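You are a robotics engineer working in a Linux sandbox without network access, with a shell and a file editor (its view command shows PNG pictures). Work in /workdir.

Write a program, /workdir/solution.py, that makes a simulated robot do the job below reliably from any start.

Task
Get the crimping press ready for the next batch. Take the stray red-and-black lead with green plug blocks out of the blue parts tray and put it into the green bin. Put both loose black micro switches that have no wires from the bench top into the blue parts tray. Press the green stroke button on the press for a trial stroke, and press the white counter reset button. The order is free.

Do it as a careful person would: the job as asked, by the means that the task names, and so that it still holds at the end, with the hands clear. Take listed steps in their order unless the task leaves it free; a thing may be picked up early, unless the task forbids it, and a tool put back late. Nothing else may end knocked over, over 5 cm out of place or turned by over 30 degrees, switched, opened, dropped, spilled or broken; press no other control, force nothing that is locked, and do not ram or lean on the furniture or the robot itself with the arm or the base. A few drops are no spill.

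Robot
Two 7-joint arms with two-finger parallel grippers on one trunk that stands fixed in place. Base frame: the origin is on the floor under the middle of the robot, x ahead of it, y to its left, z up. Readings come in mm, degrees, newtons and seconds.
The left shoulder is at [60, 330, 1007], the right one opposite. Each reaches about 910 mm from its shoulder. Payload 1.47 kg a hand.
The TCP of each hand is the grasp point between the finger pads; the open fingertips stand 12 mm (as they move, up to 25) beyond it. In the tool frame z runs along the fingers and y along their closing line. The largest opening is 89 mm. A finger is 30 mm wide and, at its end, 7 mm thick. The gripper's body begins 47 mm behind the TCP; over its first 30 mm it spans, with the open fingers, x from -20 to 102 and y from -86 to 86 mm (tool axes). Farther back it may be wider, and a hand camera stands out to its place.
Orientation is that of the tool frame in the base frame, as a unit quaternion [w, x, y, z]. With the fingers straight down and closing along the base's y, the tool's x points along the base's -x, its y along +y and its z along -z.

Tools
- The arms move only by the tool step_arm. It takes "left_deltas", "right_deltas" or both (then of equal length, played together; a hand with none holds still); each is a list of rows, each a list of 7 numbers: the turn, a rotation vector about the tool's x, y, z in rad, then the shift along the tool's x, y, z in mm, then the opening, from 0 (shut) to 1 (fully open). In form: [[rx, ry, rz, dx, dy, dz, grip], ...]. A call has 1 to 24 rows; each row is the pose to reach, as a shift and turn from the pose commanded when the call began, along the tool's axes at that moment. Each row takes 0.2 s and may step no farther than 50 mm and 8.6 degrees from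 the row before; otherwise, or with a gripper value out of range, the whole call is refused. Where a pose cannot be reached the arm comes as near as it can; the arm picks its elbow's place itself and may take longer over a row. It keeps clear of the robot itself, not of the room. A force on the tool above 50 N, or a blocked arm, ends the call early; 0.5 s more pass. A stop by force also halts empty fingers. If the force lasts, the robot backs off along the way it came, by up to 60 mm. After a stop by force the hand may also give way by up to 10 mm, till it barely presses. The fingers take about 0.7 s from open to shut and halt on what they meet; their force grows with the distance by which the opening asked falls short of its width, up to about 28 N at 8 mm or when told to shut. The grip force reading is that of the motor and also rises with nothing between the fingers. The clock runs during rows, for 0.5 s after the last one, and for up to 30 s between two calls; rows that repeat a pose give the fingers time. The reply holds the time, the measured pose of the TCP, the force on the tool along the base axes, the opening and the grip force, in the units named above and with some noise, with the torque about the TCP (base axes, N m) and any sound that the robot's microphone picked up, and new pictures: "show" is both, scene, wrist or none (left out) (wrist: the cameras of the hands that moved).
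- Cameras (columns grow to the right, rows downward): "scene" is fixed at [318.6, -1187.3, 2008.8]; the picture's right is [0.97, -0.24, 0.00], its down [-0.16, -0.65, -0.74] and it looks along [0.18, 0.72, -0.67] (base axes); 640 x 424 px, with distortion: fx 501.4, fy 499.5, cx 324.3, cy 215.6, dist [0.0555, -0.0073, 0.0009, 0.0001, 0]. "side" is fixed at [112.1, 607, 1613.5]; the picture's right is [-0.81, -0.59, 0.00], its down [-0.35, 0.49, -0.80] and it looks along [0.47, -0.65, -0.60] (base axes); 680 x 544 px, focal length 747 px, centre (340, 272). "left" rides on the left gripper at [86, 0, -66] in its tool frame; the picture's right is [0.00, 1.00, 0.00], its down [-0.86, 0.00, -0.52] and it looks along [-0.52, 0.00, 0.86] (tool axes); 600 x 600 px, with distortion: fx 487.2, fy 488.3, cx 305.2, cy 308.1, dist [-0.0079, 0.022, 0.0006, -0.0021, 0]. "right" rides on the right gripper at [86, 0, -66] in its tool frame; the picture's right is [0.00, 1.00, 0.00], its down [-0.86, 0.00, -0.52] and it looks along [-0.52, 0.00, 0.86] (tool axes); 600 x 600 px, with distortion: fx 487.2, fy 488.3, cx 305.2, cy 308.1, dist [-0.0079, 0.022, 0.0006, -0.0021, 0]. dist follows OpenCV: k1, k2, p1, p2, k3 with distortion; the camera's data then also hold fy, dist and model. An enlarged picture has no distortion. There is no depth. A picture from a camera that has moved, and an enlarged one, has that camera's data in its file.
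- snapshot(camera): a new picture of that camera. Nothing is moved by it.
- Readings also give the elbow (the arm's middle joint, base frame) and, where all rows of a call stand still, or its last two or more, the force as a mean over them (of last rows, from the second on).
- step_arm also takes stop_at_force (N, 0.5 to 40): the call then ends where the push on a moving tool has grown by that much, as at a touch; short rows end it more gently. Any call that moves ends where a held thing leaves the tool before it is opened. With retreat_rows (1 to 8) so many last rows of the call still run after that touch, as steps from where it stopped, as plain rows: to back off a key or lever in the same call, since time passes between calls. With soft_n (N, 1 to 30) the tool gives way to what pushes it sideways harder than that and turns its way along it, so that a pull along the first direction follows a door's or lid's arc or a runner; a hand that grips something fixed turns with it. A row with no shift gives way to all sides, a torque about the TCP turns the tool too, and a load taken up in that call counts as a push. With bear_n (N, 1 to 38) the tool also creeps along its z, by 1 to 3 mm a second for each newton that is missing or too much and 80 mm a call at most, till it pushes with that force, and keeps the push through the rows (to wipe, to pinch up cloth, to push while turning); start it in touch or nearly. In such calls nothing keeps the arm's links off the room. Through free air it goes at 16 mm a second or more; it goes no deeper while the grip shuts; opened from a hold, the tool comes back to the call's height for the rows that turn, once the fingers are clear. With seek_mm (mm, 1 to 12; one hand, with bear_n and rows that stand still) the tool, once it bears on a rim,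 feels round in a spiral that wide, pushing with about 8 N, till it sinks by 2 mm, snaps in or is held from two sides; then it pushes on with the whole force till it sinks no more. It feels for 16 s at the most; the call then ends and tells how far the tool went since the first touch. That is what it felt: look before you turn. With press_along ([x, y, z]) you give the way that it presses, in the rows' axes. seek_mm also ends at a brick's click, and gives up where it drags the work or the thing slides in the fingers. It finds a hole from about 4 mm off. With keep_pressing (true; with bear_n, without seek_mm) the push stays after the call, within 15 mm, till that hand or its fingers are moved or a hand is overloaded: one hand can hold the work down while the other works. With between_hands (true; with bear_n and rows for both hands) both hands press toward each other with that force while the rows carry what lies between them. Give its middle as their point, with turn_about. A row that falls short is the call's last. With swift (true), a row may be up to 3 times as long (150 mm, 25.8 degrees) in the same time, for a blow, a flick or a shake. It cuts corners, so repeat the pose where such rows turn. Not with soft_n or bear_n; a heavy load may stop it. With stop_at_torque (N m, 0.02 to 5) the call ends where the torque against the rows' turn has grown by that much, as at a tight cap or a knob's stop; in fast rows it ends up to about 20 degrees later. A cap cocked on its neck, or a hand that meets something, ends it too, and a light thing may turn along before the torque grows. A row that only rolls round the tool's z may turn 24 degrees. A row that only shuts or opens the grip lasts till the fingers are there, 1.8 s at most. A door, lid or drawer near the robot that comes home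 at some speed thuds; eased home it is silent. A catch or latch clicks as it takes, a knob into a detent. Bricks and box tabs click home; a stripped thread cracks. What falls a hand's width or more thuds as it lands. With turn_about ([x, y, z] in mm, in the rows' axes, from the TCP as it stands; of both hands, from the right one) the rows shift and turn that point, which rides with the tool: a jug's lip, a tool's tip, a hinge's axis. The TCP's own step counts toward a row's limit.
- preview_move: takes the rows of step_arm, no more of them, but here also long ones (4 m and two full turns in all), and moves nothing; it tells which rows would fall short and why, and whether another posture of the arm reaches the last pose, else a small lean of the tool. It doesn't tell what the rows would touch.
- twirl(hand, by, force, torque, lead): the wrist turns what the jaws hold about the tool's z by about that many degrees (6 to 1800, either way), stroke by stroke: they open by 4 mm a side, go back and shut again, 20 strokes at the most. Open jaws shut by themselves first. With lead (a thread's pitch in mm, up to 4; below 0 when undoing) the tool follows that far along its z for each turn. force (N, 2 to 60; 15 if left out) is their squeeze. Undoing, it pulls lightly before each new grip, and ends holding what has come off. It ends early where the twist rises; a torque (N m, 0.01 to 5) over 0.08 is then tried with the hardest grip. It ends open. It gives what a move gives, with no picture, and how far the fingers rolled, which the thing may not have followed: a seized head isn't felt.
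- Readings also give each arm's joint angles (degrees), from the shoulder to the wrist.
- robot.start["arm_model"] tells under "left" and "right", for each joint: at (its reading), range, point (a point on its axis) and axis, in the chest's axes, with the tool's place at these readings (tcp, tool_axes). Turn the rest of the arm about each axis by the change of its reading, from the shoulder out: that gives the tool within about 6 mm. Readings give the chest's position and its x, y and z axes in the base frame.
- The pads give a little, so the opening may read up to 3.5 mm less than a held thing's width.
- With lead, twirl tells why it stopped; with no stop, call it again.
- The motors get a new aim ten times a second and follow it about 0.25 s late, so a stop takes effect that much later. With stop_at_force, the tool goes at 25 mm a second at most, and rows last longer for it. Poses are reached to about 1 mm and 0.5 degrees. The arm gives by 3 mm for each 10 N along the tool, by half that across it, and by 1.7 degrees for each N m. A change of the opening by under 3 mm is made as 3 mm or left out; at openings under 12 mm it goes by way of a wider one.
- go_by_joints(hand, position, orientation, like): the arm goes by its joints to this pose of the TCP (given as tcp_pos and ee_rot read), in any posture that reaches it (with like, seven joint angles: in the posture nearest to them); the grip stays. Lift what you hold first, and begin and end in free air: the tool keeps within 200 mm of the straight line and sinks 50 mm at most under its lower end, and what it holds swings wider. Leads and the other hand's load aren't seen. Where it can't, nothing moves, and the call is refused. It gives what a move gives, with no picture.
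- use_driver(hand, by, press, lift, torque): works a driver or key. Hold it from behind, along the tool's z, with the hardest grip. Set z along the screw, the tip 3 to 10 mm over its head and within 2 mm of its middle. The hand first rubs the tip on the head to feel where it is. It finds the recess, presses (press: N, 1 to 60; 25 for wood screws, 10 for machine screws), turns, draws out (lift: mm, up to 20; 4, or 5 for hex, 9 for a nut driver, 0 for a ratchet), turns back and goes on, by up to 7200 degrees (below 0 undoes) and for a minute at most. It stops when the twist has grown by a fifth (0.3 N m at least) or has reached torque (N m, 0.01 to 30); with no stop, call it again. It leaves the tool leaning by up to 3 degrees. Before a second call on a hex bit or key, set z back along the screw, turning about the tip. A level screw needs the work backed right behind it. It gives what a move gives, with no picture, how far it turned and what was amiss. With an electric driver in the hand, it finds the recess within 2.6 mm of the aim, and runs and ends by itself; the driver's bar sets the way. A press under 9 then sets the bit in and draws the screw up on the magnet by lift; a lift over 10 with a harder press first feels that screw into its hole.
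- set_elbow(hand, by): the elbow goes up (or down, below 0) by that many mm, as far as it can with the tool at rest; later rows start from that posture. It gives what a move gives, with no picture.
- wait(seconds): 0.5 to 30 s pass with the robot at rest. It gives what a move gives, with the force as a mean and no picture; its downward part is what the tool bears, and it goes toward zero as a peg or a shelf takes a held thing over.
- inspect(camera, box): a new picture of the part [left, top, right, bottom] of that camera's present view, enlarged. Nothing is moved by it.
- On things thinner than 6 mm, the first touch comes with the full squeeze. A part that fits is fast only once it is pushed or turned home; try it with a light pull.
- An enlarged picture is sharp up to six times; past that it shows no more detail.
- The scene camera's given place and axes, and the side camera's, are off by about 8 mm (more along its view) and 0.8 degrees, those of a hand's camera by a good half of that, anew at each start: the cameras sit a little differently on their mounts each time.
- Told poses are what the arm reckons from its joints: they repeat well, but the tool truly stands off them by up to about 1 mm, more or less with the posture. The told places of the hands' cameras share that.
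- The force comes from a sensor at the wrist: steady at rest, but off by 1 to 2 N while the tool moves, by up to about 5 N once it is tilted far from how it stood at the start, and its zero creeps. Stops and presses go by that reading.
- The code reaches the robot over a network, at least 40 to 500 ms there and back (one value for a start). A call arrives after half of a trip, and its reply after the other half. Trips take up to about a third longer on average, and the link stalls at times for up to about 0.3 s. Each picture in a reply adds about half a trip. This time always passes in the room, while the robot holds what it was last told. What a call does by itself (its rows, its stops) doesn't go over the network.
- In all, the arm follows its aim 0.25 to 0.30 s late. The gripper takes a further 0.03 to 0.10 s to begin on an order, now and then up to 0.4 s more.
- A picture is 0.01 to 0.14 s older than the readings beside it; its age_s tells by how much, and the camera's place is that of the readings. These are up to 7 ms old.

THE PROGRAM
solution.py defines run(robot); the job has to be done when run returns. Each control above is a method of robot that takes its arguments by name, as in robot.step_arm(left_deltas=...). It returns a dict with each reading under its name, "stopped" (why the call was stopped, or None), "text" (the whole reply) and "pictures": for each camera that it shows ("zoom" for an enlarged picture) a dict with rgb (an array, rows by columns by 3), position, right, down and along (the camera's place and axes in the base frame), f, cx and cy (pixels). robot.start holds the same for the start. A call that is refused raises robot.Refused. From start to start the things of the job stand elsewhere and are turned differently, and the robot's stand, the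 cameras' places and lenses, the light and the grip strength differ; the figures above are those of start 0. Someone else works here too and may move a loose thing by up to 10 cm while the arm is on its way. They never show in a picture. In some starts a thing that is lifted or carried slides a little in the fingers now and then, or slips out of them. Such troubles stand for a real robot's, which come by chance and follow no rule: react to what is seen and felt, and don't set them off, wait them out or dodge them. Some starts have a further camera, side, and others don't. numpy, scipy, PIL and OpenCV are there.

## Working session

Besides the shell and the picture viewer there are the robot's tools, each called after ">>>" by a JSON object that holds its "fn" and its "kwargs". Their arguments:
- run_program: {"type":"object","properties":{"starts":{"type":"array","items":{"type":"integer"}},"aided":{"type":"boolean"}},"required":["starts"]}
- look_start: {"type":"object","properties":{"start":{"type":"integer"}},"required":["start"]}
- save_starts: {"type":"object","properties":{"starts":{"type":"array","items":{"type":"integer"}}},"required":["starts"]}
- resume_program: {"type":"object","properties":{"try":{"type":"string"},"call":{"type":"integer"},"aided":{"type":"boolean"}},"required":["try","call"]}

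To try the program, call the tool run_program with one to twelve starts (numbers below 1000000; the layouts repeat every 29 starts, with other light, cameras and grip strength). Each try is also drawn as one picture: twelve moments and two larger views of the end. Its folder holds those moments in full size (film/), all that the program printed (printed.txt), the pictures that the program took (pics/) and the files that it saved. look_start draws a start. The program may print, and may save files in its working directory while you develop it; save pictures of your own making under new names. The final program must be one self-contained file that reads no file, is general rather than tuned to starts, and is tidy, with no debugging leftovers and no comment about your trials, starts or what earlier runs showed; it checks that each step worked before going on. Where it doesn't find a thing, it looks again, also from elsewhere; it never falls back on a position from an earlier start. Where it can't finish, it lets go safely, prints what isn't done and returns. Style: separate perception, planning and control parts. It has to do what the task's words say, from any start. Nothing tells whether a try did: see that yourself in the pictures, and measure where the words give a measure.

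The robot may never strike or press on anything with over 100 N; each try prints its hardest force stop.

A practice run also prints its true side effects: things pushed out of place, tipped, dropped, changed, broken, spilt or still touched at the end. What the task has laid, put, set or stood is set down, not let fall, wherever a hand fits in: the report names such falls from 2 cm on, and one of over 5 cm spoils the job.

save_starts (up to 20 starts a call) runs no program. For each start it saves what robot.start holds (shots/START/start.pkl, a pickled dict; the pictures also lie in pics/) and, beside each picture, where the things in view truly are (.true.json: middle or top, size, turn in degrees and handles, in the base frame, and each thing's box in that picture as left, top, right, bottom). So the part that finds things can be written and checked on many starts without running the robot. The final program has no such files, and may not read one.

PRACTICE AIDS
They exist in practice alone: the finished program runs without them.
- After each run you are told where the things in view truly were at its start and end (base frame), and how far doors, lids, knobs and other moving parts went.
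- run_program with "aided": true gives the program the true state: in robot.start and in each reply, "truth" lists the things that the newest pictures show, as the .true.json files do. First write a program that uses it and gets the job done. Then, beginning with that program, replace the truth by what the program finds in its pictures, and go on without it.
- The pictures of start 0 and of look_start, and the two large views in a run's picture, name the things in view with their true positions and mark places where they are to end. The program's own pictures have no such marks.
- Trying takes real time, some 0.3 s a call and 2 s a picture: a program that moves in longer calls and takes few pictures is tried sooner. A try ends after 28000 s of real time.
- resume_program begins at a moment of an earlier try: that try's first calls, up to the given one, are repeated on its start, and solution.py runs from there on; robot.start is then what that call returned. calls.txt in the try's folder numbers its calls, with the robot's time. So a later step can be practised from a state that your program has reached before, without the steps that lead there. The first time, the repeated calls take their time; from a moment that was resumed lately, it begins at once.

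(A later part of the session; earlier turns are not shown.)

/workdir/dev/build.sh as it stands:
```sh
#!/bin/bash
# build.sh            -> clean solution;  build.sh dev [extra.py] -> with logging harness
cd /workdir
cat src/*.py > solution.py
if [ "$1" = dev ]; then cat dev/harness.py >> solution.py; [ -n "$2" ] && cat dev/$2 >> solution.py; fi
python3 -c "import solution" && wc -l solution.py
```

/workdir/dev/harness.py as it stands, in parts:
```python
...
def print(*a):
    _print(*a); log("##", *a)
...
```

```bash
cd /workdir && dev/build.sh && python -m py_compile solution.py && awk 'length>120' solution.py | wc -l && wc -l solution.py src/*.py && md5sum solution.py backup/030/solution.py && diff backup/030/solution.py solution.py
```

```text
1949 solution.py
0
  1949 solution.py
    97 src/10_geometry.py
   111 src/20_models.py
   202 src/30_camera.py
   130 src/40_press.py
   127 src/45_containers.py
   273 src/50_switches.py
   117 src/55_lead.py
   137 src/70_planning.py
   137 src/75_grasps.py
   110 src/80_control.py
    98 src/85_pressjob.py
   382 src/90_benchjob.py
    28 src/99_run.py
  3898 total
f9a4d8c2860280e6cd2f7d0be6c22a0d  solution.py
185238428466cd4495e00c87bcd17694  backup/030/solution.py
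675c675,677
< LEANS = [turned(tilt * heading(way)) for tilt in rad([12, 24]) for way in rad(np.arange(0, 360, 45))]
---
> LEANS = [turned(tilt * heading(way)) @ turned_about_z(yaw)
>          for tilt, way, yaw in product(rad([14, 28]), rad(np.arange(0, 360, 30)), rad([-10, 0, 10]))]
> NUDGES = [turned(rad(5) * way) for way in np.vstack([np.eye(3), -np.eye(3)])]
770c772
<         """One view tells the yaw better than the lean."""
---
>         """One view tells the yaw better than the lean. On edge, only set poses are tried, so they agree closely."""
772c774,775
<         return (abs(turn[2]) < rad(12) and np.linalg.norm(turn) < rad(30)
---
>         yaw, whole = rad((12, 30) if self.stands_on_edge else (20, 40))
>         return (abs(turn[2]) < yaw and np.linalg.norm(turn) < whole
829a833,843
> def leaning_match(view, flat, level):
>     """The best lean from a match on a face, turned on by small steps for as long as it gets plainer."""
>     switch = refined(view, flat, level, reach=5.0, turns=LEANS)
>     for _ in range(6):
>         nudged = refined(view, switch, level, reach=2.0, turns=NUDGES)
>         if nudged.likeness <= switch.likeness:
>             break
>         switch = nudged
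>     return switch
> 
> 
831c845,846
<     """A rough match refined. A switch that lies on a face may lean on a wire or on another switch."""
---
>     """A rough match refined. A switch that lies on a face may lean on a wire or on another switch,
>     and may then have been taken for one that lies on its other face."""
833c848
<     if plain.stands_on_edge:
---
>     if plain.stands_on_edge or plain.likeness > 0.68:
835,836c850,852
<     leaning = refined(view, refined(view, plain, level, reach=4.0, turns=LEANS), level, reach=2.0)
<     return leaning if leaning.likeness > plain.likeness + 0.06 else plain
---
>     leaning = max((leaning_match(view, replace(plain, axes=plain.axes @ face), level) for face in FLAT_RESTS),
>                   key=lambda match: match.likeness)
>     return leaning if leaning.likeness > plain.likeness + 0.08 else plain
850c866
< def switch_again(view, switch, level):
---
> def switch_again(view, switch, cell):
852,856c868,877
<     It is taken to be where it was if the view does not show enough of that place."""
<     if view.sees(switch.points[None]).mean() < 0.7:
<         return switch
<     again = refined(view, switch, level, reach=6.0)
<     return again if again.likeness > 0.35 else None
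---
>     It is taken to be where it was if the view may not show enough of that place."""
>     again = refined(view, switch, cell.level, reach=10.0)
>     if again.likeness > 0.35:
>         return again
>     return switch if cell.bench_view(view).sees(switch.points[None]).mean() < 0.8 else None
> 
> 
> def likenesses(switch, level, views, reach):
>     """How plainly each of some views shows a switch in the very same pose."""
>     return [refined(view, switch, level, reach, turns=[np.eye(3)]).likeness for view in views]
861,862c882
<     before, now = (max(refined(view, switch, level, reach=4.0, turns=[np.eye(3)]).likeness for view in views)
<                    for views in (earlier, later))
---
>     before, now = (max(likenesses(switch, level, views, reach=4.0)) for views in (earlier, later))
865a886,891
> def best_sighting(sightings, level):
>     """Of (switch, view) pairs, the one whose pose fits all of the views best."""
>     views = [view for _, view in sightings]
>     return max(sightings, key=lambda sighting: sum(likenesses(sighting[0], level, views, sighting[0].leeway)))
> 
> 
869,870c895,898
<                 for view, half_width in ((before, 11), (after, 8)))
<     return cv2.matchTemplate(old, new, cv2.TM_CCOEFF_NORMED).max() < 0.8
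---
>                 for view, half_width in ((before, 17), (after, 14)))
>     _, _, _, (x, y) = cv2.minMaxLoc(cv2.matchTemplate(old, new, cv2.TM_CCOEFF_NORMED))
>     change = new - old[y:y + len(new), x:x + len(new)]
>     return cv2.blur(np.abs(change - np.median(change)), (13, 13)).max() > 0.42
1134,1135c1162,1163
<     def has_sight(self, pose, target):
<         """Whether nothing stands between the hand's camera and the things around a target."""
---
>     def obstruction(self, pose, target):
>         """How far obstacles stand between the hand's camera and the things around a target: 0 to 1."""
1137c1165,1168
<         return distance_to(self.obstacles, line).min() > 18
---
>         return np.clip(1 - distance_to(self.obstacles, line).min() / 18, 0.0, 1.0)
> 
>     def has_sight(self, pose, target):
>         return self.obstruction(pose, target) == 0
1147,1148c1178,1179
<                 blocked = not self.has_sight(pose, target)
<                 options.append((abs(turn) + 2 * abs(nod) + 2 * stretch + 2 * (1 - scale) + 3 * blocked, pose))
---
>                 hidden = self.obstruction(pose, target)
>                 options.append((abs(turn) + 2 * (abs(nod) + stretch + 1 - scale) + 3 * (hidden > 0) + 6 * hidden, pose))
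1194a1226,1232
> def hold(grasp, points):
>     """How far the pads reach down over the points that they meet first, on the side where that is less."""
>     local = (points - grasp.pose.position) @ grasp.pose.axes
>     depth = (tip_length(grasp.opening) - local[:, 2]) * (np.abs(local[:, 0]) < FINGER_HALF_WIDTH - 1.5)
>     return min(depth[across > across.max() - 1.0].max() for across in (local[:, 1], -local[:, 1]))
> 
> 
1249c1287
<         for pitch, roll in product(rad([0, 8, -8, 16, -16, 24, -24]), rad([0, 5, -5])):
---
>         for pitch, roll in product(rad([0, 8, -8, 16, -16, 24, -24, 30, -30]), rad([0, 5, -5])):
1253,1256c1291,1296
<             if depth > -0.7:
<                 options.append((cost - 0.8 * min(depth, 3.3) + 3 * abs(pitch) + 3 * abs(roll), grasp))
<     grasps = (cheapest(options, lambda grasp: can_approach(planner, grasp, margin)) for margin in (8.0, 3.0))
<     return next(filter(None, grasps), None)
---
>             if depth > -2.0:
>                 shallow = 0.8 * max(3.3 - depth, 0) + 2.5 * max(4.0 - hold(grasp, points), 0)
>                 options += [(cost + shallow + 3 * (abs(pitch) + abs(roll)) + tight, (grasp, margin))
>                             for margin, tight in ((8.0, 0), (3.0, 5))]
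>     found = cheapest(options, lambda option: can_approach(planner, *option))
>     return found and found[0]
1662c1702
<     def _put(self, model, plan, height):
---
>     def _put(self, model, plan, height, slack=14.0):
1664c1704
<         `plan` gives the pose for that, and is told where the way down has been blocked.
---
>         `plan` gives the pose for that, and is told where the way down was blocked over `slack` short of it.
1679c1719
<                 if arm.pose.position[2] < pose.position[2] + 14:
---
>                 if arm.pose.position[2] < pose.position[2] + slack:
1810c1850
<             if view is None:
---
>             if view is None or any(np.linalg.norm(view.origin - earlier.origin) < 40 for _, earlier in found):
1817c1857
<                 return max(found, key=lambda sighting: sighting[0].likeness)
---
>                 return best_sighting(found, self.cell.level)
1839,1840c1879
<         view = self.cell.bench_view(self._hover(grasp))
<         seen = self._latest(switch, switch_again(view, switch, self.cell.level), switch.centre)
---
>         seen = self._latest(switch, switch_again(self._hover(grasp), switch, self.cell), switch.centre)
1848c1887
<         place, before = self._put(TRAY, plan, OVER_TRAY)
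---
>         place, before = self._put(TRAY, plan, OVER_TRAY, slack=30.0)     # turned in the fingers, it may stick out
1857c1896
<             if self.left_over_tray and self.empty_searches >= 2:
---
>             if self.left_over_tray and (self.empty_searches >= 2 or attempt == self.ATTEMPTS - 1):
```

```bash
cd /workdir && ls && ls backup dev | head -120
```

```text
__pycache__
backup
dev
pics
runs
shots
solution.py
src
start0
view
backup:
008
012
015
017
020
021
028
030

dev:
base.py
build.sh
harness.py
kin.py
lib.py
mont.py
resume.txt
show.py
summ.py
t_153.py
t_179.py
t_225.py
t_225b.py
t_240.py
t_246.py
t_31.py
t_31b.py
t_31c.py
t_31d.py
t_again.py
t_all.py
t_app.py
t_app2.py
t_busy.py
t_cal.py
t_cc.py
t_clean.py
t_fa.py
t_fe.py
t_fe2.py
t_fp.py
t_fp2.py
t_gr.py
t_gr2.py
t_gr3.py
t_hov.py
t_hov2.py
t_inbin.py
t_inbin2.py
t_inbin3.py
t_joints.py
t_lean.py
t_lean2.py
t_lean3.py
t_loose.py
t_lost.py
t_meas.py
t_moved.py
t_new.py
t_new2.py
t_off.py
t_reach.py
t_still.py
t_still2.py
t_still3.py
t_stray.py
t_surv.py
t_sw.py
t_tray.py
t_vp.py
t_wir.py
t_wire.py
truth.py
x1.py
x10.py
x2.py
x3.py
x4.py
x5.py
x6.py
x7.py
x8.py
x9.py
```

```bash
cd /workdir && mkdir -p backup/032 && cp solution.py src/*.py backup/032/ && ls runs | grep -E "_start(234|218|239|220|243|221|269|275|236|248|252|227)$"; python - <<'E'
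import ast,sys
src=open('/workdir/solution.py').read()
t=ast.parse(src)
defs={}
for n in ast.walk(t):
    if isinstance(n,(ast.FunctionDef,ast.ClassDef)): defs[n.name]=n.lineno
for n in t.body:
    if isinstance(n,ast.Assign):
        for x in ast.walk(n.targets[0]):
            if isinstance(x,ast.Name): defs[x.id]=n.lineno
    if isinstance(n,(ast.Import,ast.ImportFrom)):
        for a in n.names: defs[(a.asname or a.name).split('.')[0]]=n.lineno
used={x.id for x in ast.walk(t) if isinstance(x,ast.Name) and isinstance(x.ctx,ast.Load)}|{x.attr for x in ast.walk(t) if isinstance(x,ast.Attribute)}
print([k for k in defs if k not in used and not k.startswith('__')])
import builtins
stored={x.id for x in ast.walk(t) if isinstance(x,ast.Name) and isinstance(x.ctx,ast.Store)}|{a.arg for x in ast.walk(t) if isinstance(x,ast.arguments) for a in x.args+x.kwonlyargs+([x.vararg] if x.vararg else [])+([x.kwarg] if x.kwarg else [])}|{h.name for h in ast.walk(t) if isinstance(h,ast.ExceptHandler)}
print([k for k in {x.id for x in ast.walk(t) if isinstance(x,ast.Name)} if k not in stored and k not in defs and not hasattr(builtins,k)])
E
ps aux --sort=-%cpu | head -5
```

```text
['run']
[]
USER       PID %CPU %MEM    VSZ   RSS TTY      STAT START   TIME COMMAND
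root      5282  0.4  0.0      0     0 ?        I    13:57   1:45 [kdamond.0]
root         1  0.4  0.3  65840 13596 ?        S<Ll 02:26   4:24 /process_api --firecracker-init --addr 0.0.0.0:2024 --max-ws-buffer-size 32768 --block-local-connections --log-vsock-port 5002 --control-vsock-port 5001 --listen-vsock-port 2024 --tcp-readiness-only --auth-required
root        43  0.0  0.0      0     0 ?        SN   02:26   0:12 [khugepaged]
```

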